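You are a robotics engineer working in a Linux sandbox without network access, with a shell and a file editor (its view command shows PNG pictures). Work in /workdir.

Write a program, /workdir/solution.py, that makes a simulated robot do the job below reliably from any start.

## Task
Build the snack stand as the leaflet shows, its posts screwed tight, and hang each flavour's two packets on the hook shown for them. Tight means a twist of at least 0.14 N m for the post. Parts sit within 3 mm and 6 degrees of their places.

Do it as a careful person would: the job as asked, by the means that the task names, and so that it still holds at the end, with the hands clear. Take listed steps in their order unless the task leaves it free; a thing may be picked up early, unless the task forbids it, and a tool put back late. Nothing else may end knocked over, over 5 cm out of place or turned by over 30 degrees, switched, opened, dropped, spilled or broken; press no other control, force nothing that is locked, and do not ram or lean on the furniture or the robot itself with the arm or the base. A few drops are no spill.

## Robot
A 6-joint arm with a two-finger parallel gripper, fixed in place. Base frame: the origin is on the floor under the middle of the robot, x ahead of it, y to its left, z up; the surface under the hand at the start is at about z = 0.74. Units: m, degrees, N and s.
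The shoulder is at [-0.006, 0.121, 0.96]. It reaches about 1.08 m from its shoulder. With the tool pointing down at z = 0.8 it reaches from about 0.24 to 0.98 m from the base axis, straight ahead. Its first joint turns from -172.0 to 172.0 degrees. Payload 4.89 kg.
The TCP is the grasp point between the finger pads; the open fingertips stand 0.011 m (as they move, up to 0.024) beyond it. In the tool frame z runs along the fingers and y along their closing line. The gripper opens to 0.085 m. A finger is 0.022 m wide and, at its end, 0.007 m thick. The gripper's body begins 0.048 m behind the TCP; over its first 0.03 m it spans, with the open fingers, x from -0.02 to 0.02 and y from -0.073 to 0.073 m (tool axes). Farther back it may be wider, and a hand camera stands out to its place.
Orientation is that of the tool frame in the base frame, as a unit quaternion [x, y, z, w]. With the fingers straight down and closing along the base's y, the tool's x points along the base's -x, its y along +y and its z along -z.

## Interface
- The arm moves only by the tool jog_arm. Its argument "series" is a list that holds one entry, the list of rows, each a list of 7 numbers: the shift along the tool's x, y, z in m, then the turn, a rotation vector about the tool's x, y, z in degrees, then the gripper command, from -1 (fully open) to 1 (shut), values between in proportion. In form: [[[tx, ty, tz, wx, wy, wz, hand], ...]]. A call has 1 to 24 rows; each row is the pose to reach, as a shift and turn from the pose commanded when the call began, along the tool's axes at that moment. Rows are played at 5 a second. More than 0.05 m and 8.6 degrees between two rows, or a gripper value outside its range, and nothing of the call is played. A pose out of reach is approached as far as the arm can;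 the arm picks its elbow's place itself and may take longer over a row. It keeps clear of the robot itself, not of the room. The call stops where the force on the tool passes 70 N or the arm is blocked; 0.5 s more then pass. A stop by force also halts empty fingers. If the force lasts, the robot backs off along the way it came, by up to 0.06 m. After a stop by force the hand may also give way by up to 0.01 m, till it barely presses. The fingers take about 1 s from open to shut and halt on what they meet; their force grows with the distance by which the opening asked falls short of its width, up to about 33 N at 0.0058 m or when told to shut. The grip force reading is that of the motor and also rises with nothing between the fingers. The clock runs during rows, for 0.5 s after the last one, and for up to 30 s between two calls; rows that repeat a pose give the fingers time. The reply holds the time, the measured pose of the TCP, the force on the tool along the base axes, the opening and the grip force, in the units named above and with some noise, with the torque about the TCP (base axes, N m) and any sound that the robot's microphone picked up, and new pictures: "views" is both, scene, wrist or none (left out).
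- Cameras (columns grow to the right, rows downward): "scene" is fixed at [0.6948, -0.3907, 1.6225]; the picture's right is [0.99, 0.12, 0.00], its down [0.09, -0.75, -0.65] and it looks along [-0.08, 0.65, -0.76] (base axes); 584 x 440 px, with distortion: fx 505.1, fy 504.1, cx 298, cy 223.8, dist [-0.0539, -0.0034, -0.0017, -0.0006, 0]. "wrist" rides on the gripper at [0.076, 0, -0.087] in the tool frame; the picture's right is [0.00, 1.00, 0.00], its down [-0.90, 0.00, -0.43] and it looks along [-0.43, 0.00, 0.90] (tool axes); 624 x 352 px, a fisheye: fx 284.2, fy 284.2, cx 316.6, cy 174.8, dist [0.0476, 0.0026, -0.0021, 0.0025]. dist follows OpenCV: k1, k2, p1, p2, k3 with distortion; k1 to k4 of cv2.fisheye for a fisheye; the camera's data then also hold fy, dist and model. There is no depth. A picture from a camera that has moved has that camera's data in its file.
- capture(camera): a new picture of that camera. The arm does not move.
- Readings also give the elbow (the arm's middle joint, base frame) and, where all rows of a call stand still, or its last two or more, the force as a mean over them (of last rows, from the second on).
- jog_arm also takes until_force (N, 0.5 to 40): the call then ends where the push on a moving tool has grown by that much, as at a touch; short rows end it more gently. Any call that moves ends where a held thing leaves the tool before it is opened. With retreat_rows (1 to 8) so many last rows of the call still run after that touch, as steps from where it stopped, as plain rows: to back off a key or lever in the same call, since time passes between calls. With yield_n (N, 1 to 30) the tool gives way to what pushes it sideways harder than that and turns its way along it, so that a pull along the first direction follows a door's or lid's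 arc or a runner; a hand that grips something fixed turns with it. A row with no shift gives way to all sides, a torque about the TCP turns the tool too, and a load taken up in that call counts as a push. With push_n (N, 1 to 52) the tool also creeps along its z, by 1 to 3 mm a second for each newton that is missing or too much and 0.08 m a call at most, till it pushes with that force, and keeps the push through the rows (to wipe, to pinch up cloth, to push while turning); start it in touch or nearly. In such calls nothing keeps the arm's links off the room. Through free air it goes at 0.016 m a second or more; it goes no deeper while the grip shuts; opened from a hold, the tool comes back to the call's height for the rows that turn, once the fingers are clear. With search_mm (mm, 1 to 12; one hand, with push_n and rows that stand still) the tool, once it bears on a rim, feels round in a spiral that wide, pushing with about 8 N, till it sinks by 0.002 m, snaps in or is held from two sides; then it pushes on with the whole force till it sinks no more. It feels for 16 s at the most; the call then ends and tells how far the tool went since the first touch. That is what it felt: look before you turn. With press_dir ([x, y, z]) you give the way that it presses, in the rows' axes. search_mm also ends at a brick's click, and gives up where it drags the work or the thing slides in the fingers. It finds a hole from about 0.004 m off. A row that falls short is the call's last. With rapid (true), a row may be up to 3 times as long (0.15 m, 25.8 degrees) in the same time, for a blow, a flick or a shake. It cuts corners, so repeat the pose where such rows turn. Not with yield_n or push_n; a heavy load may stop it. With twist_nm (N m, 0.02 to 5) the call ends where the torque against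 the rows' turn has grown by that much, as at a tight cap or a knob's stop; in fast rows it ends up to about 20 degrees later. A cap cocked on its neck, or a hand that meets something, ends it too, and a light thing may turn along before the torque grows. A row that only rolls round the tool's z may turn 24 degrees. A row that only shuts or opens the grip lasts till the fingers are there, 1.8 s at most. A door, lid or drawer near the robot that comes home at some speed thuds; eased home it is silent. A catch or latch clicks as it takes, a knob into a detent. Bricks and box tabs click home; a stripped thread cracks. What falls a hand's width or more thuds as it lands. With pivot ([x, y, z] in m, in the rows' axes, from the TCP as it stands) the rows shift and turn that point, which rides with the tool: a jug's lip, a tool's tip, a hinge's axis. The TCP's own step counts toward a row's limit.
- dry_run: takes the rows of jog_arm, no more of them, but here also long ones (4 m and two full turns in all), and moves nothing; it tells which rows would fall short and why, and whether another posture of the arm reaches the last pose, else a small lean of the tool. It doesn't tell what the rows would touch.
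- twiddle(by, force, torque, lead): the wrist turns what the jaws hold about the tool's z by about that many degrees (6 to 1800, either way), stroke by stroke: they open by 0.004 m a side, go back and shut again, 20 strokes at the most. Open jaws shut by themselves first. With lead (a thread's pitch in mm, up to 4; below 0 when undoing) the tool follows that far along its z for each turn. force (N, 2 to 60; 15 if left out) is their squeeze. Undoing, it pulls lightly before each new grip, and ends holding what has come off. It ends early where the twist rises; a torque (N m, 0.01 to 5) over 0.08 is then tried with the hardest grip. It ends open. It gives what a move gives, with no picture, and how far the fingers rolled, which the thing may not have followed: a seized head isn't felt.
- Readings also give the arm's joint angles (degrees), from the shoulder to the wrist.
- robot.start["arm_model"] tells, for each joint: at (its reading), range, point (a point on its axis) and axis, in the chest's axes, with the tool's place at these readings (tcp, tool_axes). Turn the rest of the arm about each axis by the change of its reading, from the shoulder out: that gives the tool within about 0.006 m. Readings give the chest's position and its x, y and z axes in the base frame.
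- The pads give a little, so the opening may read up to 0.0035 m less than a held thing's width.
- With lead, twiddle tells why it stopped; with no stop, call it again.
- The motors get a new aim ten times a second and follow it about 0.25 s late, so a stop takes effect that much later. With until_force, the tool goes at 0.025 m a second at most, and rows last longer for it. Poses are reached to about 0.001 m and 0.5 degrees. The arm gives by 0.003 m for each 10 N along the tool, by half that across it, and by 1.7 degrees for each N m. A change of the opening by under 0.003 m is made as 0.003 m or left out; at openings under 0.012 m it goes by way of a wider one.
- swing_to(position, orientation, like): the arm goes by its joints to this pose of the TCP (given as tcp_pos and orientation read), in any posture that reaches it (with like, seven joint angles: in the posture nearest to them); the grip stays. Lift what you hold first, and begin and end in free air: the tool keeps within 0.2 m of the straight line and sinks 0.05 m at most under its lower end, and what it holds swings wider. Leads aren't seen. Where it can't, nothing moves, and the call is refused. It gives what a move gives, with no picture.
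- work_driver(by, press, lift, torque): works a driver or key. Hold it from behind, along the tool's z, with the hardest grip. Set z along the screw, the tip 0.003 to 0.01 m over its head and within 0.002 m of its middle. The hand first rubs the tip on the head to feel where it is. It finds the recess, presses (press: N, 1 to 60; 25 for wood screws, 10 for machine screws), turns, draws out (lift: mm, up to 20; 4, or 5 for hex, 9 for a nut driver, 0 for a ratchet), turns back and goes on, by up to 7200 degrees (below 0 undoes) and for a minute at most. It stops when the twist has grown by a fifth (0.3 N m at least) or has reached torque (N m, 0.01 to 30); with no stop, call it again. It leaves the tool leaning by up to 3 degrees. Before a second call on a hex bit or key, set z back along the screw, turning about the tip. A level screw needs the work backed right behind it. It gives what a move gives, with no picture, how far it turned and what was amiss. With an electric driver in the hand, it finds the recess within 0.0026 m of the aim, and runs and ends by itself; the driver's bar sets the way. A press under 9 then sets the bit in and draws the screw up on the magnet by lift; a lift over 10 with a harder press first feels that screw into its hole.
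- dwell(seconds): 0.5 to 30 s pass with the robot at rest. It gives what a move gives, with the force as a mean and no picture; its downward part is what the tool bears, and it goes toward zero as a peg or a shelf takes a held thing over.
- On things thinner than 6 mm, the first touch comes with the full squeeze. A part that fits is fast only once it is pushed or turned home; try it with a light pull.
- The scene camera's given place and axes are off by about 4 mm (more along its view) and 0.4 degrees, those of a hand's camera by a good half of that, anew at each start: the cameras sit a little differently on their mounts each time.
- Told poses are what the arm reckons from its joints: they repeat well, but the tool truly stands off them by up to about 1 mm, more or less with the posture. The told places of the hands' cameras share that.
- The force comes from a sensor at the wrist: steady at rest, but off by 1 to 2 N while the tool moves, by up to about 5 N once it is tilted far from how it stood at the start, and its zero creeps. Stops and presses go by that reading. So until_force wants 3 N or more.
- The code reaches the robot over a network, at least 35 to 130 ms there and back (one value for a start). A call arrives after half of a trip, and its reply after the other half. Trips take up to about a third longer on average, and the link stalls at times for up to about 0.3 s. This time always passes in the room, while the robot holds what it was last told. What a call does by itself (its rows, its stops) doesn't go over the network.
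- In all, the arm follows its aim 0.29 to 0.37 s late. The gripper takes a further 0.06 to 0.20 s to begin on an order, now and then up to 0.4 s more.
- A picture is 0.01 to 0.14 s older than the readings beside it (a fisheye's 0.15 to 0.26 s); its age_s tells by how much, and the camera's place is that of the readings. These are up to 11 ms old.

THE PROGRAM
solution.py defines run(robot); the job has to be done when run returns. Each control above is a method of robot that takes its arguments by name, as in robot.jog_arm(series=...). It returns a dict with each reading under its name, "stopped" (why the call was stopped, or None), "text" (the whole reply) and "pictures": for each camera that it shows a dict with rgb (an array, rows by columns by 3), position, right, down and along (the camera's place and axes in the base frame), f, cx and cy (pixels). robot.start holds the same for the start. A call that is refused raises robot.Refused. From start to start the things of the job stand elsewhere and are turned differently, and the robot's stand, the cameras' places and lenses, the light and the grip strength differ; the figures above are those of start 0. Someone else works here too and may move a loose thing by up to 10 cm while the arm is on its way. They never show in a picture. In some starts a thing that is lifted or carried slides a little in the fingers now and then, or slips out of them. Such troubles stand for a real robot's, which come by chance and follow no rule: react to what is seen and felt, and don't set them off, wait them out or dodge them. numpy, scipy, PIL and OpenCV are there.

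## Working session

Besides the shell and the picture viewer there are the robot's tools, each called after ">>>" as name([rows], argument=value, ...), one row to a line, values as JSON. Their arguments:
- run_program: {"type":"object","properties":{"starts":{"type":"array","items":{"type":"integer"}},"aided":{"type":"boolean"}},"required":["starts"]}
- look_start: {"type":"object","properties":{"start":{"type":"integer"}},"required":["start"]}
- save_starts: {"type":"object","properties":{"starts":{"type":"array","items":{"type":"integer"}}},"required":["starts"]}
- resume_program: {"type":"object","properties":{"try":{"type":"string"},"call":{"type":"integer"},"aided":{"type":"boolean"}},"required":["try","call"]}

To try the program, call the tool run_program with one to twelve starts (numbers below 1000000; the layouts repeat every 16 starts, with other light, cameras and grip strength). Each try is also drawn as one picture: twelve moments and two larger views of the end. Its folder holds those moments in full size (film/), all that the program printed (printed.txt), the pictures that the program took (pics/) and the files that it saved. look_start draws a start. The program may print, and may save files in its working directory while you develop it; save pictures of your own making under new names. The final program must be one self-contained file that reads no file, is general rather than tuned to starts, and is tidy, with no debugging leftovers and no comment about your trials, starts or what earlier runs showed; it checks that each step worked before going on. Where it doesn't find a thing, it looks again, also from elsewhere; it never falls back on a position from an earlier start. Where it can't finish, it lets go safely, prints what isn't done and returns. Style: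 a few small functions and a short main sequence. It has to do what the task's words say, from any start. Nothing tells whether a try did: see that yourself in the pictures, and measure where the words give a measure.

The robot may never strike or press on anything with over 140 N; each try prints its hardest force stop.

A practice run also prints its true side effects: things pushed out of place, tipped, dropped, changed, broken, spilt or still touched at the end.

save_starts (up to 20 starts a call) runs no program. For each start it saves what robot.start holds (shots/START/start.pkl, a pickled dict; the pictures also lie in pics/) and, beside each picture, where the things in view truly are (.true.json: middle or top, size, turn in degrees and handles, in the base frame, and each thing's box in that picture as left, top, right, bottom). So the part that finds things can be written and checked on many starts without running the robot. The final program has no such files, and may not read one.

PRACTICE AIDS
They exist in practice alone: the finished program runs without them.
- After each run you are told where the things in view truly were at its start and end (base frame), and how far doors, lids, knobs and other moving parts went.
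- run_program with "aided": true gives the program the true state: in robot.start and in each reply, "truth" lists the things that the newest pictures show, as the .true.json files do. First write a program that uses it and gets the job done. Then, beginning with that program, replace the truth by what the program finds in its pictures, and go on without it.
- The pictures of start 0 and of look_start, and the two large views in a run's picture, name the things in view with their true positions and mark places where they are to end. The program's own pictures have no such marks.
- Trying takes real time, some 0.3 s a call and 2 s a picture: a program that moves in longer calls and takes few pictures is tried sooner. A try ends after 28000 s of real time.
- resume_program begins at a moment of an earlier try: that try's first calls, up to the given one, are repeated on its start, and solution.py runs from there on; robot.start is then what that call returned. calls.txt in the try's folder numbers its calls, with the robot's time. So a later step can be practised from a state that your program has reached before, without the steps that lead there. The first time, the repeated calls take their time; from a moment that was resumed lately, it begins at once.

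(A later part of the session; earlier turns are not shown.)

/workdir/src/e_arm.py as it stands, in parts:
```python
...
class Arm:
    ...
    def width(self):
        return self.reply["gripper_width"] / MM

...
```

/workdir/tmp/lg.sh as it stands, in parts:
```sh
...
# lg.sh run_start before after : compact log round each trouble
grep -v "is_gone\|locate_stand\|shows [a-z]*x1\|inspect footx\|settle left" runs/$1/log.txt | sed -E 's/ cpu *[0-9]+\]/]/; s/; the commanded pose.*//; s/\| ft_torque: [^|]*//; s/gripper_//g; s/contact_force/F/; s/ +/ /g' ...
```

```bash
cd /workdir; grep -v "is_gone\|locate_stand\|shows [a-z]*x1\|inspect footx\|settle left\|fit \|take_aim" runs/015_start101/log.txt | sed -E 's/ cpu *[0-9]+\]/]/; s/; the commanded pose.*//; s/\| ft_torque: [^|]*//; s/gripper_//g; s/contact_force/F/; s/ +/ /g' | awk '/Looking again/{f=1} f' | cut -c1-210 | head -150
```

```text
[320 922s] PRINT Looking again: the thing has slipped out of the fingers
[320 922s] empty_hand carried 58 hold True
[320 922s] set_down 
[323 927s] review ((array([ 0.81, -0.05, 1.05]),), {})
[334 951s] search {'black': 1}
[334 951s] find_anyhow black 3 [326, 328, 330, 332, 334] ['black@[0.811, -0.053, 0.804] up0 0.77 d[ 1. -1. -0.] t0']
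[353 984s] find_anyhow black 1 [337, 341, 345, 349, 353] ['black@[0.81, -0.053, 0.804] up1 0.68 d[ 0. -1. 0.] t0']
[353 984s] still missing {}
[353 984s] recheck 
[358 999s] shows first orange packet True [356, 358] [array([ 0.1 , 8.19, -0.31])] d[ 1. -1. 1.] t2
[364 1013s] shows hook for the black packets True [360, 362, 364] [ 0.4 0.29 -0.83 -0.2 -0.59 0.01] err [ 0.68 -0.57 0.3 ] 2.4deg d[ 1. -1. 0.] t2
[370 1027s] shows hook for the blue packets True [366, 368, 370] [-0.65 -0.04 -0.1 0.38 -0.25 0.37] err [ 1.15 -0.34 0.65] 1.7deg d[ 1. -0. 1.] t2
[376 1041s] shows hook for the black packets True [372, 374, 376] [ 0.38 -0.04 -0.38 -0.14 -0.56 0.08] err [ 0.46 -0.69 0.71] 2.3deg d[ 0. -1. 1.] t2
[376 1041s] take black@[0.81, -0.053, 0.804] up1 cost 0.0 lean 1 roll -59
[379 1047s] reach_for blackx1 v[379] share 0.71 step [ 0.38 0.2 0.03 -0.13 -0.03 0.08] err [ 0.69 -0.68 0.34] 0.7deg 
[384 1055s] lifted width 53.1 force 6.1 [0.5, 0.0, -0.6]
[384 1055s] put first black packet [0.718, 0.281, 0.792] up1 lean 1
[388 1064s] held black v388 step(tool) [ 0.31 0. 1.51 0.01 -1.22 0.32] share 0.47 err [ 1.23 -0.46 0.45] 1.3deg d[ 1. -0. 0.] t0
[393 1075s] held black v393 step(tool) [-0.15 -0.06 -0.18 0.05 0.55 0.13] share 0.52 err [ 0.8 0.02 -0.07] 1.1deg d[ 1. 0. -0.] t1
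[393 1075s] has_gone_in True [ 0.63 0.73 -0.23 0.93 0.02 0. ]
[400 1089s] shows first black packet True [398, 400] [array([ 0.06, 21.68, -0.74])] d[ 0. -1. 0.] t0
[400 1089s] finish first black packet out [ 0.06 21.68 -0.74] home 9.5
[409 1111s] shows first black packet True [407, 409] [array([-0.07, 8.8 , -0.42])] d[-0. -2. 1.] t0
[415 1126s] shows hook for the blue packets True [411, 413, 415] [-0.44 -0.02 0.25 1.15 0.58 0.13] err [ 1.22 -0.28 0.5 ] 1.2deg d[ 1. -0. 1.] t2
[415 1126s] take blue@[0.864, 0.0, 0.804] up0 cost 0.0 lean 0 roll 125
[419 1138s] reach_for bluex1 v[419] share 0.63 step [-0.08 -0.08 0.01 -0.03 -0.01 -0.2 ] err [ 0.58 -1.02 0.39] 0.2deg 
[424 1148s] lifted width 52.9 force 6.1 [0.5, -0.3, -0.3]
[424 1148s] put first blue packet [0.671, 0.347, 0.792] up1 lean 1
[428 1156s] held blue v428 step(tool) [ 0.09 -0. 2.04 0.02 -0.31 -0.48] share 0.39 err [ 0.39 -1. 0.26] 2.7deg d[ 0. -1. 0.] t2
[433 1168s] held blue v433 step(tool) [-0.38 0.01 -0.72 0.01 1.65 -0.21] share 0.53 err [ 1.46 -0.37 -0.49] 4.7deg d[ 1. -0. -0.] t2
[433 1168s] has_gone_in True [-0.43 -3.08 0.14 -1.53 0.05 -0.03]
[441 1185s] shows first blue packet True [439, 441] [array([ 0.2 , 22.14, -0.65])] d[ 0. -1. 1.] t0
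[441 1185s] finish first blue packet out [ 0.2 22.14 -0.65] home 9.5
[450 1208s] shows first blue packet True [448, 450] [array([ 0.2 , 9.32, -0.43])] d[ 0. -1. 1.] t0
[456 1221s] shows hook for the black packets True [452, 454, 456] [ 0.47 -0.03 -0.72 0.26 0.08 -0.05] err [ 0.51 -0.68 0.11] 1.9deg d[ 1. -1. 0.] t2
[456 1221s] take black@[0.818, 0.116, 0.804] up0 cost 0.0 lean 0 roll -80
[459 1226s] reach_for blackx1 v[459] share 0.74 step [-0.14 0.52 -0.03 0.12 -0.01 0.52] err [ 0.95 -0.22 0.12] 0.5deg 
[464 1235s] lifted width 52.9 force 6.2 [0.4, 0.3, -0.1]
[464 1235s] put second black packet [0.714, 0.279, 0.792] up0 lean 0
[468 1244s] held black v468 step(tool) [ 0.09 0. -0.34 0.04 -0.46 -0.09] share 0.46 err [ 0.64 -0.13 0.96] 1.6deg d[ 1. -0. 1.] t1
[473 1255s] held black v473 step(tool) [-0.1 -0. -0.2 -0.04 -0.02 -0.07] share 0.36 err [ 1.22 -0.47 0.96] 1.4deg d[ 1. -0. 1.] t1
[473 1255s] has_gone_in True [ 0.57 0.49 0.29 0.11 -0.04 0.04]
[480 1269s] shows second black packet True [478, 480] [array([0.06, 9.36, 0.18]), array([ 0.14, 26.83, -0.67])] d[ 1. -1. -0.] t0
[480 1269s] finish second black packet out [ 0.14 26.83 -0.67] home 27.9
[486 1284s] shows hook for the blue packets True [482, 484, 486] [-0.62 -0.48 -0.47 0.11 0.13 0.21] err [ 0.83 -0.57 0.46] 1.9deg d[ 1. -1. 0.] t2
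[486 1284s] take blue@[0.989, -0.047, 0.803] up0 cost 1.5 lean 15 roll 58
[490 1294s] reach_for bluex1 v[490] share 0.80 step [-1.57 1.09 0.12 0.26 0.15 1.24] err [ 1.09 -0.65 -0.62] 0.2deg 
[495 1304s] lifted width 53.1 force 5.9 [0.3, 0.5, -0.2]
[495 1304s] put second blue packet [0.665, 0.342, 0.792] up0 lean 15
[499 1314s] held blue v499 step(tool) [ 0.24 -0.01 0.61 -0.05 -0.45 0.04] share 0.63 err [ 0.73 0.14 -0.14] 0.9deg d[ 1. 0. -0.] t1
[504 1325s] held blue v504 step(tool) [ 0.07 -0.04 -0.08 0.39 0.13 0.46] share 0.82 err [ 1.09 0.23 -0.71] 0.3deg d[ 1. 0. -1.] t0
[504 1325s] has_gone_in True [-0.63 0.78 0.31 0.32 0.29 -0.48]
[511 1339s] shows second blue packet True [509, 511] [array([0.27, 9.09, 0.21]), array([ 0.14, 29.28, -1.04])] d[ 1. -1. 1.] t1
[511 1339s] finish second blue packet out [ 0.14 29.28 -1.04] home 27.6
[517 1353s] shows hook for the orange packets True [513, 515, 517] [ 1.54 -0.86 -0.63 2.26 -0.27 -0.26] err [ 0.31 -0.94 -0.11] 2.9deg d[ 0. -1. -0.] t5
[517 1353s] take orange@[0.825, -0.21, 0.748] up90 cost 7.5 lean 30 roll 119
[521 1367s] reach_for orangex1 v[521] share 0.94 step [-0.62 0.84 -0.03 -0.01 -0. 0.39] err [ 0.64 -0.63 0.38] 1.5deg 
[526 1376s] lifted width 53.1 force 6.3 [0.5, 0.8, -0.4]
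[526 1376s] put second orange packet [0.758, 0.211, 0.791] up2 lean 62
[531 1391s] held orange v531 step(tool) [-3.02 0.11 0.06 -0.78 5.42 -0.57] share 0.36 err [1.96 2.03 1.16] 3.5deg d[2. 2. 1.] t0
[535 1401s] jog_arm | tcp_pos: [0.7383, 0.1945, 0.8068] | F: [1.3, 0.1, -0.1] | width: 0.0531 | force: 5.9 | the forearm leant on something, up to 82 N | hardest press of base, trunk or arm so far: 82 N | stops
[535 1401s] PRINT Looking again: stopped in row 2: the arm was blocked (forearm on something outside)
[535 1401s] empty_hand carried 58 hold True
[535 1401s] put park [0.562, 0.128, 0.748] up90 lean 25
[540 1416s] held orange v540 step(tool) [-0. 0. 0. -0. -0. -0.] share 0.04 err [ -9.52 17.37 -37.32] 133.1deg d[-10. 17. -37.] t43
[543 1420s] jog_arm | tcp_pos: [0.5591, 0.1317, 0.7655] | F: [0.3, -0.7, 0.0] | width: 0.0531 | force: 6.0 | hardest press of base, trunk or arm so far: 82 N | stops so far: 1 | stopped in row 5: the force on t
[545 1423s] review ((array([0.74, 0.19, 0.81]),), {})
[557 1452s] search {}
[557 1452s] still missing {}
[557 1452s] recheck 
[562 1467s] shows second black packet True [560, 562] [array([ 0.01, 48.84, -1.03]), array([-0.68, 64.34, -1.1 ])] d[-1. -1. 4.] t2
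[566 1480s] shows second blue packet False [564, 566] [array([0.27, 9.09, 0.21]), array([ 0.14, 29.28, -1.04])] d[16. 12. 4.] t1
[571 1492s] shows second blue packet False [564, 566, 568, 571] [array([0.27, 9.09, 0.21]), array([ 0.14, 29.28, -1.04])] d[16. 12. 4.] t1
[571 1492s] PRINT Looking again: the second blue packet is not in its place
[571 1492s] empty_hand carried None hold False
[571 1492s] review ((array([0.66, 0.34, 0.84]),), {})
[581 1513s] search {'blue': 1}
[581 1513s] find_anyhow blue 3 [573, 575, 577, 579, 581] ['blue@[0.633, 0.317, 0.839] up1 0.58 d[ 1. -1. 1.] t1']
[591 1539s] find_anyhow blue 1 [583, 585, 587, 589, 591] ['blue@[0.633, 0.317, 0.838] up0 0.55 d[ 1. -1. 0.] t1']
[591 1539s] still missing {}
[591 1539s] recheck 
[595 1552s] shows second black packet True [593, 595] [array([-0.1 , 49.39, -1.16]), array([-0.29, 64.11, -3.13])] d[-0. -1. 2.] t2
[599 1564s] shows first orange packet True [597, 599] [array([-1.2 , 68.12, -1.35])] d[ 0. -0. 2.] t0
[603 1576s] shows first blue packet True [601, 603] [array([-0.09, 67.31, -0.36])] d[-0. -1. 7.] t1
[603 1576s] finish second blue packet out [ 0.62 66.83 -6.45] home 54.0
[603 1576s] take orange@[0.531, 0.18, 0.748] up91 cost 5.0 lean 41 roll 80
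[607 1597s] reach_for orangex1 v[607] share 0.63 step [-0.06 1.06 -0.09 -0.24 0.19 -0.05] err [-0.18 0.22 0.24] 2.0deg 
[612 1606s] lifted width 52.9 force 6.2 [0.6, 0.2, -1.6]
[612 1606s] put park [0.553, 0.138, 0.74] up0 lean 50
[617 1618s] held orange v617 step(tool) [-3.71 0.2 4.71 0.47 -2.69 -0.02] share 0.33 err [-0.16 0.31 -5.85] 2.8deg d[-0. 0. -6.] t0
[622 1626s] take orange@[0.553, 0.138, 0.794] up0 cost 0.0 lean 0 roll -89
[628 1667s] reach_for orangex1 v[628] share 0.76 step [ 0.07 1.81 -0. -0.02 -0.05 -0.23] err [ 0.54 0.16 -0. ] 0.2deg 
[633 1676s] lifted width 53.1 force 6.2 [1.1, 0.9, -0.5]
[633 1676s] put park [0.571, 0.138, 0.74] up0 lean 0
[637 1685s] held orange v637 step(tool) [ 0.02 0.04 -0.23 -0.04 -0.21 -0.14] share 0.53 err [-0.09 -0.16 1.56] 0.2deg d[-0. -0. 2.] t0
[640 1690s] jog_arm | tcp_pos: [0.571, 0.1383, 0.8495] | F: [0.6, 0.4, 0.1] | width: 0.0531 | force: 6.1 | hardest press of base, trunk or arm so far: 82 N | stops so far: 1 | stopped in row 5: the force on the
[642 1693s] take orange@[0.571, 0.138, 0.794] up0 cost 0.0 lean 0 roll -30
[646 1706s] reach_for orangex1 v[646] share 0.81 step [-0.35 -0.39 0.01 -0.04 -0.04 -0.03] err [ 0.12 -0.04 0.01] 0.1deg 
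[651 1715s] lifted width 53.1 force 6.4 [1.1, 1.0, -0.1]
[651 1715s] put park [0.571, 0.138, 0.74] up0 lean 0
[655 1722s] held orange v655 step(tool) [ 0.13 0.04 0.14 -0. -0.62 -0.39] share 0.45 err [0.67 0.11 0.39] 0.6deg d[1. 0. 0.] t0
[658 1727s] jog_arm | tcp_pos: [0.571, 0.1379, 0.8501] | F: [0.7, 0.8, 0.0] | width: 0.0529 | force: 6.3 | hardest press of base, trunk or arm so far: 82 N | stops so far: 1 | stopped in row 5: the force on the
[660 1730s] take orange@[0.571, 0.138, 0.794] up0 cost 0.0 lean 0 roll -30
[664 1744s] reach_for orangex1 v[664] share 0.79 step [-1.04 -1.08 0.01 -0.08 -0.01 -0.29] err [ 0.43 -0.72 0.01] 0.3deg 
[669 1752s] lifted width 53.1 force 6.0 [0.2, 1.0, -0.4]
[669 1752s] put park [0.571, 0.138, 0.74] up0 lean 0
[673 1759s] held orange v673 step(tool) [ 0.17 0.03 0.48 -0.04 -0.77 -0.03] share 0.46 err [0.31 0.16 0.96] 0.7deg d[0. 0. 1.] t0
[676 1764s] jog_arm | tcp_pos: [0.5718, 0.1386, 0.8496] | F: [0.5, 1.4, 0.8] | width: 0.0531 | force: 6.0 | hardest press of base, trunk or arm so far: 82 N | stops so far: 1 | stopped in row 5: the force on th
[678 1767s] take orange@[0.571, 0.138, 0.794] up0 cost 0.0 lean 0 roll -30
[682 1780s] reach_for orangex1 v[682] share 0.81 step [-1.39 -0.85 0.03 -0.15 0.09 0.01] err [ 1.09 -0.5 0.03] 0.2deg 
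[687 1789s] lifted width 52.9 force 6.2 [0.8, 1.3, -0.6]
[687 1789s] put park [0.571, 0.138, 0.74] up0 lean 0
[691 1796s] held orange v691 step(tool) [-0.04 0.01 1.38 0.04 0.16 -0.45] share 0.47 err [ 0.55 -0.35 -0.23] 0.5deg d[ 1. -0. -0.] t0
[694 1801s] jog_arm | tcp_pos: [0.5716, 0.138, 0.8495] | F: [0.5, 1.3, 0.2] | width: 0.0529 | force: 5.8 | hardest press of base, trunk or arm so far: 82 N | stops so far: 1 | stopped in row 5: the force on the
[696 1804s] take orange@[0.571, 0.138, 0.794] up0 cost 0.0 lean 0 roll -30
[700 1818s] reach_for orangex1 v[700] share 0.75 step [-0.45 -0.72 0.02 -0.09 0. -0.38] err [ 1.02 -0.36 0.02] 0.4deg 
[705 1827s] lifted width 53.1 force 5.4 [0.3, 0.5, -0.5]
[705 1827s] put park [0.571, 0.138, 0.74] up0 lean 0
[709 1834s] held orange v709 step(tool) [-0.06 0.04 0.92 -0.06 0.19 0.01] share 0.51 err [0.47 0.17 0.13] 0.4deg d[0. 0. 0.] t0
[712 1839s] jog_arm | tcp_pos: [0.571, 0.138, 0.8487] | F: [0.4, 0.8, 0.7] | width: 0.0531 | force: 5.6 | hardest press of base, trunk or arm so far: 82 N | stops so far: 1 | stopped in row 5: the force on the 
[714 1842s] take orange@[0.571, 0.138, 0.794] up0 cost 0.0 lean 0 roll -30
[718 1856s] reach_for orangex1 v[718] share 0.77 step [-0.1 -0.54 0. -0.08 0.01 0.07] err [ 0.37 -0.18 0. ] 0.1deg 
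[723 1865s] lifted width 53.1 force 5.8 [0.2, 0.6, -0.6]
[723 1865s] put park [0.571, 0.138, 0.74] up0 lean 0
[724 1868s] jog_arm | tcp_pos: [0.5716, 0.1377, 1.0329] | F: [0.3, 0.8, -0.6] | width: 0.0504 | force: 0.1 | heard: thud | hardest press of base, trunk or arm so far: 82 N | stops so far: 1 | stopped in row 9: 
[724 1868s] PRINT Looking again: the thing has slipped out of the fingers
[724 1868s] empty_hand carried 58 hold True
[724 1868s] set_down 
[727 1872s] review ((array([0.57, 0.14, 1.03]),), {})
[738 1897s] search {'orange': 1}
[738 1897s] find_anyhow orange 3 [730, 732, 734, 736, 738] ['orange@[0.572, 0.14, 0.794] up0 0.75 d[ 1. -0. 0.] t0']
[757 1931s] find_anyhow orange 1 [741, 745, 749, 753, 757] ['orange@[0.571, 0.14, 0.794] up0 0.76 d[ 0. -0. 0.] t0']
[757 1931s] still missing {}
[757 1931s] recheck 
[762 1946s] shows second black packet True [760, 762] [array([ 0.39, 48.46, -2.59]), array([-0.04, 63.55, -3.21])] d[ 0. -1. 2.] t2
[766 1958s] shows second blue packet True [764, 766] [array([-0.02, 50.63, -2.85]), array([ 0.25, 68.08, -4.4 ])] d[ 0. -1. 3.] t1
[770 1969s] shows first orange packet True [768, 770] [array([ 0.26, 68.82, -1.18])] d[ 1. -1. 2.] t0
[770 1969s] take orange@[0.571, 0.14, 0.794] up0 cost 0.0 lean 0 roll -29
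[773 1984s] reach_for orangex1 v[773] share 0.76 step [ 0.02 0.39 -0.01 0.15 0.03 -0.16] err [0.44 0.1 0.18] 0.5deg 
[778 1992s] lifted width 53.1 force 5.4 [-0.1, 0.7, -0.4]
[778 1992s] put park [0.571, 0.138, 0.74] up0 lean 0
[782 1999s] held orange v782 step(tool) [ 0.05 0. 0.82 0.09 -0.27 -0.31] share 0.46 err [ 0.53 -0.15 -0.2 ] 0.6deg d[ 1. -0. -0.] t1
[785 2004s] jog_arm | tcp_pos: [0.5713, 0.1387, 0.8492] | F: [0.0, 0.6, 0.7] | width: 0.0531 | force: 5.4 | hardest press of base, trunk or arm so far: 82 N | stops so far: 1 | stopped in row 5: the force on th
[787 2007s] take orange@[0.571, 0.138, 0.794] up0 cost 0.0 lean 0 roll -30
[791 2021s] reach_for orangex1 v[791] share 0.74 step [-0.79 0.2 -0.01 -0.05 -0.07 -0.28] err [ 0.68 -0.45 -0.01] 0.3deg 
[796 2030s] lifted width 53.1 force 6.3 [-0.2, 0.6, -0.2]
[796 2030s] put park [0.571, 0.138, 0.74] up0 lean 0
[800 2037s] held orange v800 step(tool) [-0.01 0.01 0.03 0.03 -0.08 -0.16] share 0.47 err [ 0.75 -0.51 1.01] 0.4deg d[ 1. -1. 1.] t0
[803 2042s] jog_arm | tcp_pos: [0.5721, 0.139, 0.8495] | F: [-0.9, 0.3, 0.5] | width: 0.0531 | force: 6.5 | hardest press of base, trunk or arm so far: 82 N | stops so far: 1 | stopped in row 6: the force on th
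[805 2045s] take orange@[0.571, 0.138, 0.794] up0 cost 0.0 lean 0 roll -30
```

```bash
cd /workdir && ls runs/015_start101 runs/015_start101/film; grep -n "forearm" runs/015_start101/log.txt | cut -c1-900; sed -n '526,540p' runs/015_start101/calls.txt | cut -c1-260
```

```text
runs/015_start101:
calls.txt
film
film.png
log.txt
pics
printed.txt
records.pkl
solution.py

runs/015_start101/film:
00_0s.png
01_39s.png
02_121s.png
03_256s.png
04_381s.png
05_640s.png
06_884s.png
07_1344s.png
08_1569s.png
09_1837s.png
10_2261s.png
11_2589s.png
368:[535 1401s cpu 114]    jog_arm | tcp_pos: [0.7383, 0.1945, 0.8068] | contact_force: [1.3, 0.1, -0.1] | ft_torque: [-0.06, 0.09, 0.12] | gripper_width: 0.0531 | gripper_force: 5.9 | the forearm leant on something, up to 82 N | hardest press of base, trunk or arm so far: 82 N | stops so far: 1 | stopped in row 2: the arm was blocked (forearm on something outside); the commanded pose is now the measured one
369:[535 1401s cpu 114] PRINT Looking again: stopped in row 2: the arm was blocked (forearm on something outside); the commanded pose is now the measured one
526 1375.8 s jog_arm
527 1378.5 s jog_arm
528 1383.6 s jog_arm
529 1387.5 s jog_arm
530 1390.3 s jog_arm
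531 1391.4 s jog_arm
532 1393.0 s jog_arm
533 1394.1 s jog_arm
534 1399.2 s jog_arm
535 1401.3 s jog_arm
536 1404.3 s jog_arm
537 1409.5 s jog_arm
538 1412.0 s jog_arm
539 1414.3 s jog_arm
540 1415.5 s jog_arm
```

View /workdir/runs/015_start101/film.png

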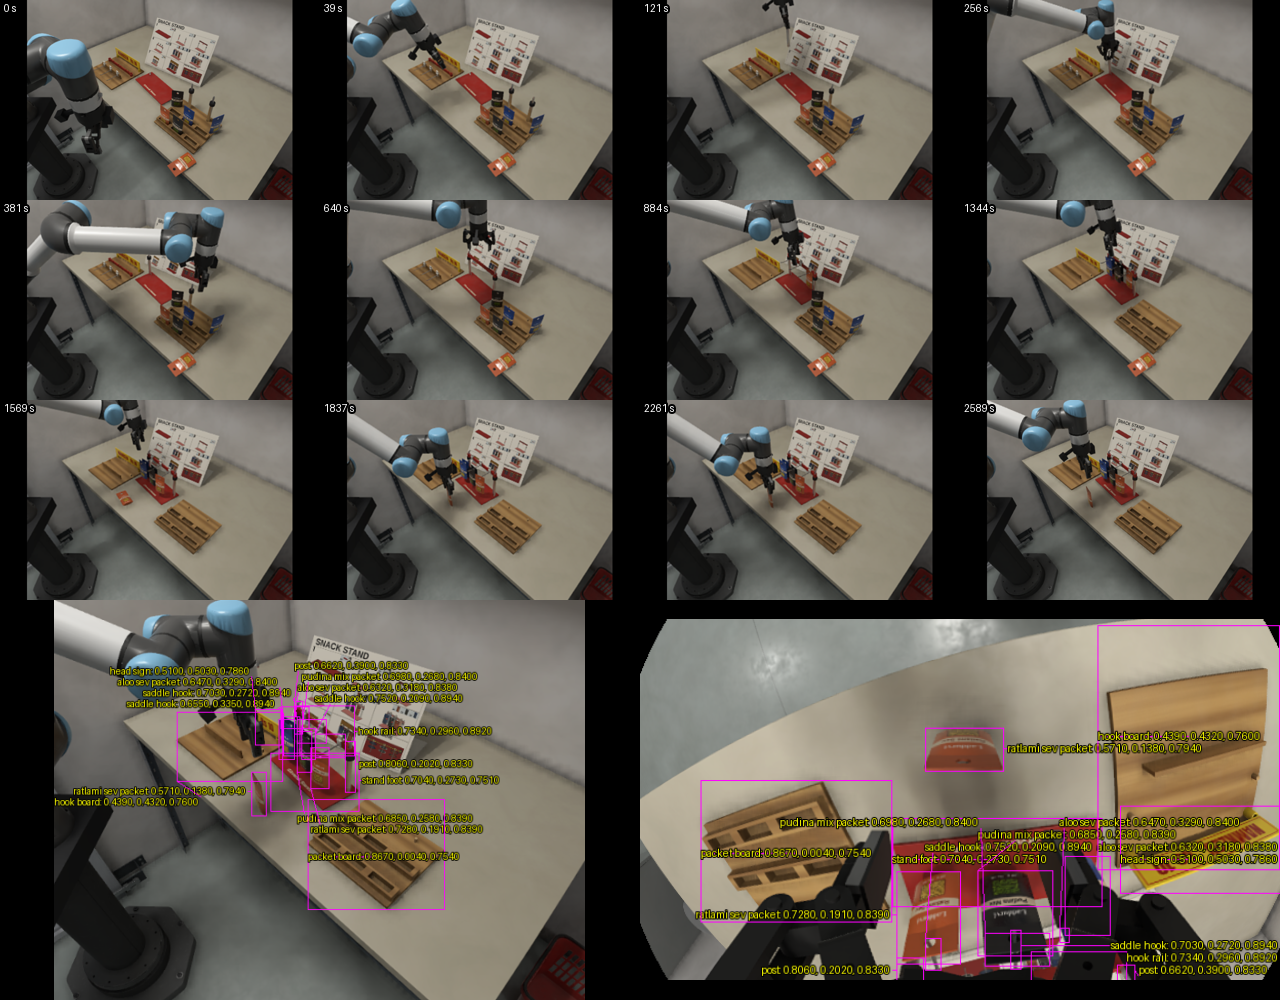

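```bash
cd /workdir && grep -v "is_gone\|locate_stand\|shows [a-z]*x1\|inspect footx\|settle left\|fit \|take_aim\|shows hook\|lifted\|recheck\|empty_hand\|set_down" runs/015_start104/log.txt | sed -E 's/ cpu *[0-9]+\]/]/; s/; the commanded pose.*//; s/\| ft_torque: [^|]*//; s/gripper_//g; s/contact_force/F/; s/ +/ /g; s/array//g' | awk '/Looking again/{f=1} f' | grep -v "shows first.*True\|has_gone_in True\|finish " | cut -c1-200 | head -170
```

```text
[186 598s] PRINT Looking again: the thing has slipped out of the fingers
[189 602s] review ((([0.61, 0.3 , 0.99]),), {})
[200 627s] search {'hook': 1}
[200 627s] find_anyhow hook 3 [192, 194, 196, 198, 200] ['hook@[0.544, 0.254, 0.748] up83 0.77 d[1. 0. 2.] t90']
[219 670s] find_anyhow hook 1 [203, 207, 211, 215, 219] ['hook@[0.545, 0.254, 0.748] up91 0.63 d[2. 0. 2.] t90']
[219 670s] still missing {}
[226 688s] take hook@[0.406, 0.368, 0.78] up2 cost 0.0 lean 2 roll -103
[230 698s] reach_for hookx1 v[230] share 0.68 step [ 0.31 -1.21 -0. 0.02 -0.02 -0.1 ] err [ 1.05 -0.34 1.73] 0.4deg 
[235 706s] jog_arm | tcp_pos: [0.4324, 0.3931, 0.8308] | F: [-0.3, -0.3, -0.7] | width: 0.0 | force: 32.8 | stopped in row 6: the held thing left the tool
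[236 707s] put hook for the black packets [0.699, 0.245, 0.899] up0 lean 0
[237 710s] PRINT Looking again: the thing has slipped out of the fingers
[240 714s] review ((([0.43, 0.39, 0.99]),), {})
[251 742s] search {'hook': 1}
[251 742s] find_anyhow hook 3 [243, 245, 247, 249, 251] ['hook@[0.406, 0.368, 0.779] up1 0.87 d[0. 1. 1.] t2']
[270 780s] find_anyhow hook 1 [254, 258, 262, 266, 270] ['hook@[0.406, 0.368, 0.779] up2 0.74 d[0. 0. 1.] t2']
[270 780s] still missing {}
[277 798s] take hook@[0.406, 0.368, 0.779] up2 cost 0.0 lean 2 roll -102
[281 808s] reach_for hookx1 v[281] share 0.64 step [ 0.22 -0.35 -0. 0.02 -0.02 0.43] err [ 0.6 -0.08 0.92] 1.2deg 
[286 817s] put hook for the black packets [0.699, 0.245, 0.899] up0 lean 0
[290 825s] held hook v290 step(tool) [ 0.01 -0.04 1.06 0. 0. 0. ] share 0.77 err [ 0.24 -1.21 2.98] 0.9deg d[ 0. -1. 3.] t1
[293 830s] jog_arm | tcp_pos: [0.6984, 0.2452, 0.933] | F: [0.3, 0.2, 0.5] | width: 0.0048 | force: 38.3 | stopped in row 13: the force on the tool changed by as much as was asked
[293 830s] saddle [0.42 0.1 2.98]
[295 836s] jog_arm | tcp_pos: [0.699, 0.2456, 0.9329] | F: [0.0, 0.3, 0.2] | width: 0.0048 | force: 38.2 | stopped in row 3: the force on the tool changed by as much as was asked
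[295 836s] touch_down [-0.14 0.12 2.88]
[296 838s] held hook v296 step(tool) [-0. -0.04 0.36 0.01 -0. 0. ] share 0.79 err [-0.07 -0.38 2.4 ] 1.0deg d[-0. -0. 2.] t1
[306 858s] take hook@[0.545, 0.254, 0.748] up91 cost 23.3 lean 8 roll 43
[309 865s] reach_for hookx1 v[309] share 0.59 step [-0.67 -0.32 -0. -0.02 0.01 0.53] err [1.22 0.11 2.24] 81.9deg 
[314 873s] put park [0.43, 0.246, 0.749] up90 lean 0
[318 882s] held hook v318 step(tool) [ 0.14 -0.04 3.53 -0.02 -0.26 0. ] share 0.40 err [ 1.51 1.81 -1.05] 152.6deg d[ 2. 2. -1.] t89
[321 886s] jog_arm | tcp_pos: [0.4412, 0.2523, 0.7753] | F: [0.1, 0.1, -0.6] | width: 0.0048 | force: 38.3 | stopped in row 5: the force on the tool changed by as much as was asked
[323 889s] take hook@[0.448, 0.212, 0.749] up90 cost 24.2 lean 45 roll -7
[327 898s] reach_for hookx1 v[327] share 0.33 step [ 1.27 -0.36 -0. 0. 0. 2.52] err [1.72 1.29 3. ] 90.0deg 
[327 898s] PRINT Looking again: the hook is not where it was
[327 898s] review ((([0.45, 0.21, 0.75]),), {})
[338 926s] search {'hook': 1}
[338 926s] find_anyhow hook 3 [330, 332, 334, 336, 338] ['hook@[0.448, 0.211, 0.748] up86 0.70 d[0. 1. 2.] t90', 'hook@[0.439, 0.208, 0.753] up157 0.47 d[-8. -2. 7.] t90']
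[357 969s] find_anyhow hook 1 [341, 345, 349, 353, 357] ['hook@[0.448, 0.212, 0.748] up84 0.60 d[0. 1. 2.] t90']
[379 1016s] find_anyhow hook 1 [363, 367, 371, 375, 379] ['hook@[0.448, 0.211, 0.748] up84 0.63 d[1. 1. 2.] t90']
[379 1016s] still missing {}
[392 1050s] take hook@[0.448, 0.211, 0.748] up84 cost 22.7 lean 40 roll -14
[395 1057s] reach_for hookx1 v[395] share 0.52 step [ 0.65 -0.2 -0. 0.01 0.01 0.53] err [1.6 0.7 1.64] 84.4deg 
[400 1066s] put park [0.25, 0.678, 0.76] up7 lean 45
[405 1078s] held hook v405 step(tool) [-0.44 -0.06 -0.42 0.03 0.06 -0.03] share 0.35 err [-0.93 -2.22 0.83] 2.2deg d[-1. -2. 1.] t9
[408 1082s] jog_arm | tcp_pos: [0.2524, 0.6631, 0.7896] | F: [1.2, -0.1, 1.0] | width: 0.0048 | force: 38.1 | stopped in row 6: the force on the tool changed by as much as was asked
[410 1085s] take hook@[0.287, 0.678, 0.755] up7 cost 0.0 lean 7 roll -29
[414 1094s] reach_for hookx1 v[414] share 0.42 step [-0.55 -0.21 -0. -0. -0. 0.36] err [0.13 0.42 0.8 ] 0.6deg 
[419 1102s] put hook for the orange packets [0.643, 0.189, 0.899] up0 lean 0
[424 1116s] held hook v424 step(tool) [ 0.11 -0.1 6.52 0. 0.02 0.01] share 0.75 err [-0.43 -0.94 -0.79] 0.3deg d[-0. -1. -1.] t0
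[427 1121s] jog_arm | tcp_pos: [0.642, 0.1887, 0.9355] | F: [-0.1, -0.1, -0.7] | width: 0.0048 | force: 38.1 | stopped in row 12: the force on the tool changed by as much as was asked
[427 1121s] saddle [ 0.43 -0.04 0.01]
[428 1122s] held hook v428 step(tool) [ 0.01 -0.05 0.81 0.04 0. -0. ] share 0.76 err [-0.68 -0.8 -0.84] 0.2deg d[-1. -1. -1.] t0
[443 1156s] take orange@[0.892, 0.027, 0.804] up1 cost 0.0 lean 1 roll -48
[446 1162s] reach_for orangex1 v[446] share 0.63 step [ 0.89 0.03 0.07 -0.14 0.23 -0.52] err [ 0.41 0.66 -0.36] 0.4deg 
[451 1171s] put first orange packet [0.627, 0.204, 0.791] up1 lean 1
[455 1182s] held orange v455 step(tool) [ 0.01 -0.01 1.8 0.01 0.1 -0.07] share 0.50 err [ 0.79 -0.54 -1.06] 0.4deg d[ 1. -1. -1.] t0
[460 1193s] held orange v460 step(tool) [-0.12 0.07 -0.67 -0.28 0.58 -0.38] share 0.78 err [ 0.11 -0.08 -1.08] 0.7deg d[ 0. -0. -1.] t0
[483 1245s] take black@[0.773, -0.016, 0.804] up2 cost 0.0 lean 2 roll -59
[486 1252s] reach_for blackx1 v[486] share 0.61 step [ 1.92 -0.34 0.01 -0.18 0.04 -1.48] err [ 0.18 0.53 -0.11] 2.3deg 
[491 1260s] put first black packet [0.681, 0.262, 0.792] up1 lean 1
[496 1273s] held black v496 step(tool) [ 0.46 -0.03 6.21 0.05 -1.51 0.61] share 0.47 err [ 1.02 -0.87 -1.92] 2.2deg d[ 1. -1. -2.] t1
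[501 1284s] held black v501 step(tool) [ 3.29 -0.04 -1.64 -0.2 -12.54 -0.41] share 0.32 err [ 8.46 -7.76 0.75] 12.1deg d[ 8. -8. 1.] t0
[524 1336s] take blue@[0.744, 0.067, 0.803] up0 cost 0.0 lean 0 roll -21
[527 1342s] reach_for bluex1 v[527] share 0.64 step [ 0.53 -0.12 0.05 0.09 0.1 0.56] err [-0.04 0.28 -0.54] 0.9deg 
[532 1350s] put first blue packet [0.738, 0.32, 0.792] up1 lean 1
[536 1361s] held blue v536 step(tool) [ 0.22 0.01 1.04 -0.03 -0.79 0.29] share 0.33 err [-0.28 1.07 -0.15] 0.9deg d[-0. 1. -0.] t1
[541 1372s] held blue v541 step(tool) [-0.15 -0.01 -0.85 -0.04 0.47 0.57] share 0.51 err [-0.25 0.87 -0.32] 0.3deg d[-0. 1. -0.] t0
[564 1430s] take blue@[0.628, 0.462, 0.794] up0 cost 0.0 lean 0 roll 59
[567 1435s] reach_for bluex1 v[567] share 0.75 step [-1.74 0.81 -0.04 -0.07 -0.03 0.31] err [-0.16 0.44 -0.04] 0.7deg 
[572 1443s] put second blue packet [0.734, 0.326, 0.793] up1 lean 1
[576 1451s] held blue v576 step(tool) [-0.05 0. 0.74 -0.02 0.13 -0.33] share 0.41 err [ 0.41 -0.16 0.71] 2.3deg d[ 0. -0. 1.] t1
[581 1461s] held blue v581 step(tool) [ 0.07 -0. 0.97 0.04 -0.46 0.01] share 0.67 err [-0.15 -0.03 -1.07] 1.9deg d[-0. -0. -1.] t1
[588 1475s] shows second blue packet True [586, 588] [([ 0.41, 9. , -0.39]), ([ 0.31, 28.22, -0.52])] d[-1. 0. 1.] t1
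[594 1490s] take black@[0.657, -0.087, 0.748] up91 cost 5.0 lean 31 roll 79
[598 1502s] reach_for blackx1 v[598] share 0.94 step [ 0.16 -0.57 -0.17 -0.01 -0.03 -0.03] err [0.28 0.29 0.11] 1.4deg 
[603 1511s] put second black packet [0.677, 0.266, 0.791] up1 lean 59
[608 1524s] held black v608 step(tool) [ 3.89 0.01 -0.51 -0.04 -7.17 -0.05] share 0.31 err [-3.07 3.28 -0.52] 7.8deg d[-3. 3. -1.] t1
[613 1535s] held black v613 step(tool) [ 8.79 0.01 -4.34 0.08 -36.05 0.04] share 0.52 err [-13.32 12.93 3.16] 43.3deg d[-13. 13. 3.] t8
[613 1535s] has_gone_in False [ 0.39 17.31 12.9 35.83 -0.03 0.26]
[615 1540s] held black v615 step(tool) [-0.78 0.01 1.39 -0.17 6.04 -0.13] share 0.45 err [-12.11 11.58 1.91] 37.3deg d[-12. 12. 2.] t8
[615 1540s] PRINT Looking again: the black has swung in the fingers
[615 1540s] put park [0.628, 0.498, 0.74] up0 lean 23
[619 1551s] held black v619 step(tool) [ 0.08 0. -0.17 -0.03 -0.58 -0.03] share 0.28 err [-10.86 -6.59 10.34] 37.5deg d[-11. -7. 10.] t37
[624 1558s] review ((([0.61, 0.34, 0.85]),), {})
[635 1583s] search {'black': 1}
[635 1583s] find_anyhow black 3 [627, 629, 631, 633, 635] ['black@[0.62, 0.487, 0.752] up97 0.61 d[-9. -6. -2.] t84']
[654 1623s] find_anyhow black 1 [638, 642, 646, 650, 654] ['black@[0.621, 0.486, 0.752] up96 0.51 d[-8. -7. -2.] t84']
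[654 1623s] still missing {}
[659 1637s] shows second blue packet True [657, 659] [([ 0.63, 9.32, -0.08]), ([ 0.4 , 28.38, -0.67])] d[-1. 0. 1.] t1
[667 1660s] take sign@[0.475, 0.54, 0.786] up1 cost 0.0 lean 1 roll 91
[670 1668s] reach_for signx1 v[670] share 0.75 step [ 0.48 -2.5 0. -0.1 0.06 0.21] err [ 1.14 0.07 -0.37] 0.9deg 
[675 1677s] put park [0.25, 0.642, 0.74] up0 lean 0
[677 1684s] jog_arm | tcp_pos: [0.2507, 0.595, 1.0162] | F: [0.7, -0.4, -1.0] | width: 0.0 | force: 30.7 | heard: thud | stopped in row 16: the held thing left the tool
[677 1684s] PRINT Looking again: the thing has slipped out of the fingers
[680 1688s] review ((([0.25, 0.59, 1.02]),), {})
[690 1708s] search {'sign': 1}
[690 1708s] find_anyhow sign 3 [682, 684, 686, 688, 690] ['sign@[0.303, 0.652, 0.749] up106 0.75 d[-1. 2. 3.] t97']
[709 1745s] find_anyhow sign 1 [693, 697, 701, 705, 709] ['sign@[0.304, 0.651, 0.748] up100 0.87 d[-0. 1. 2.] t97']
[709 1745s] still missing {}
[714 1761s] shows second blue packet True [712, 714] [([ 0.37, 9.19, -0.18]), ([ 0.27, 28.07, -0.66])] d[-1. 0. 1.] t1
[728 1799s] take black@[0.621, 0.486, 0.752] up96 cost 5.0 lean 37 roll -8
[731 1806s] reach_for blackx1 v[731] share 0.33 step [ 2.16 1.58 0.07 0.02 -0.04 -0.15] err [-6.03 -4.94 -1.61] 8.3deg 
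[731 1806s] PRINT Looking again: the black is not where it was
[731 1806s] review ((([0.62, 0.49, 0.75]),), {})
[742 1830s] search {'black': 1}
[742 1830s] find_anyhow black 3 [734, 736, 738, 740, 742] ['black@[0.629, 0.494, 0.755] up84 0.68 d[-0. 1. 1.] t84']
[761 1868s] find_anyhow black 1 [745, 749, 753, 757, 761] ['black@[0.621, 0.487, 0.752] up96 0.53 d[-8. -6. -2.] t84']
[761 1868s] still missing {}
[766 1880s] shows second blue packet True [764, 766] [([0.51, 9.39, 0.15]), ([ 0.4 , 28.42, -0.48])] d[-1. 0. 1.] t1
[780 1918s] take black@[0.621, 0.487, 0.752] up96 cost 5.0 lean 37 roll -8
[783 1925s] reach_for blackx1 v[783] share 0.37 step [2.1 1.31 0.12 0.02 0. 0. ] err [-6.18 -5.09 -1.67] 8.4deg 
[788 1933s] put second black packet [0.679, 0.265, 0.792] up1 lean 61
[793 1947s] held black v793 step(tool) [-1.97 0.13 1.61 -1.98 -1.24 1.34] share 0.21 err [-0.81 -0.9 5.02] 4.6deg d[-1. -1. 5.] t177
[798 1958s] held black v798 step(tool) [ 0. 0. 0. 0. -0. 0.] share 0.02 err [ 1.61 -2.46 5.44] 30.0deg d[ 2. -2. 5.] t151
[799 1960s] jog_arm | tcp_pos: [0.6663, 0.2777, 0.8407] | F: [0.4, -3.2, 1.4] | mean force: [0.5, -3.2, 1.39] | width: 0.067 | force: 0.0 | heard: thud
[806 1979s] shows second black packet False [804, 806] [([-0.03, 9.89, -0.28]), ([ 0. , 28.01, 1. ])] d[-14. 14. 2.] t0
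[811 1990s] shows second black packet False [804, 806, 808, 811] [([-0.03, 9.89, -0.28]), ([-0. , 28.01, 1. ])] d[-14. 14. 2.] t0
[811 1990s] PRINT Looking again: the second black packet is not in its place
[811 1990s] review ((([0.68, 0.27, 0.85]),), {})
[821 2011s] search {'black': 1}
[821 2011s] find_anyhow black 3 [813, 815, 817, 819, 821] ['black@[0.657, 0.285, 0.756] up91 0.93 d[-0. 1. -1.] t91']
[834 2041s] find_anyhow black 1 [823, 825, 827, 830, 834] ['black@[0.657, 0.284, 0.757] up91 0.85 d[-0. 0. -0.] t91']
[834 2041s] still missing {}
[839 2052s] shows second blue packet True [837, 839] [([0.78, 8.73, 0.17]), ([ 0.75, 26.68, -0.82])] d[0. 1. 1.] t0
[847 2074s] review ((), {'turned': 35})
[868 2130s] search {}
[868 2130s] still missing {}
[868 2130s] take orange@[0.978, -0.086, 0.748] up91 cost 6.1 lean 2 roll 43
[872 2146s] reach_for orangex1 v[872] share 0.82 step [-0.09 -0.46 -0.14 0.03 0.04 -0.02] err [-0.09 0.5 0.11] 1.0deg 
[877 2154s] put park [0.167, 0.669, 0.748] up90 lean 0
[882 2167s] held orange v882 step(tool) [-1.07 0.01 0.13 -0.05 4.03 -0.02] share 0.40 err [ 0.1 -0.67 0.16] 3.9deg d[ 0. -1. 0.] t90
[883 2169s] PRINT Looking again: the thing has slipped out of the fingers
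[884 2169s] jog_arm | tcp_pos: [0.1923, 0.6839, 0.7732] | F: [-0.2, -0.7, -0.6] | mean force: [-0.03, -0.59, -0.76] | width: 0.0503 | force: 0.1 | stopped in row 1: the held thing left the tool
[887 2174s] review ((([0.19, 0.68, 0.77]),), {})
[898 2193s] search {'orange': 1}
[898 2193s] find_anyhow orange 3 [890, 892, 894, 896, 898] ['orange@[0.217, 0.698, 0.748] up91 0.96 d[0. 0. 0.] t91']
[917 2228s] find_anyhow orange 1 [901, 905, 909, 913, 917] ['orange@[0.218, 0.698, 0.748] up91 0.96 d[1. 0. 0.] t91']
[917 2228s] still missing {}
[923 2244s] shows second blue packet True [921, 923] [([ 0.71, 8.59, -0.29]), ([ 0.6 , 26.8 , -0.79])] d[-0. 1. 1.] t0
[937 2282s] take orange@[0.218, 0.698, 0.748] up91 cost 5.0 lean 31 roll 27
[940 2290s] reach_for orangex1 v[940] share 0.98 step [ 0.48 -0.05 -0.07 0.09 -0.04 -0.04] err [0.99 0.04 0.26] 1.1deg 
[945 2298s] put second orange packet [0.624, 0.21, 0.792] up1 lean 60
[950 2310s] held orange v950 step(tool) [ 0.59 -0.32 1.4 2.55 2.7 1.9 ] share 0.52 err [-1.37 -0.9 -0.61] 4.1deg d[-1. -1. -1.] t1
[955 2321s] held orange v955 step(tool) [ 1.7 -0.06 -0.49 1.48 -4.93 0.65] share 0.61 err [-3.23 0.41 -0.69] 9.2deg d[-3. 0. -1.] t2
[962 2337s] shows second orange packet True [960, 962] [([0.28, 8.61, 0.12]), ([ 0.42, 31.94, -0.26])] d[-1. 0. 0.] t0
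[971 2358s] shows second orange packet True [969, 971] [([ 0.22, 8.44, -0.19]), ([ 0.24, 27.46, -0.38])] d[-0. 0. 0.] t0
[971 2358s] review ((), {'turned': 75})
[995 2424s] search {}
[995 2424s] still missing {}
[995 2424s] review ((), {'turned': -30})
[1016 2484s] search {}
[1016 2484s] still missing {}
[1016 2484s] review ((), {'turned': 35})
[1037 2542s] search {}
[1037 2542s] still missing {}
[1037 2542s] review ((), {'turned': 75})
[1061 2612s] search {}
[1061 2612s] still missing {}
[1061 2612s] PRINT Stopped: no more headway. Not done: second black packet, sign.
[1061 2612s] end
[1061 2612s] PRINT calls 1061 cpu 203
```

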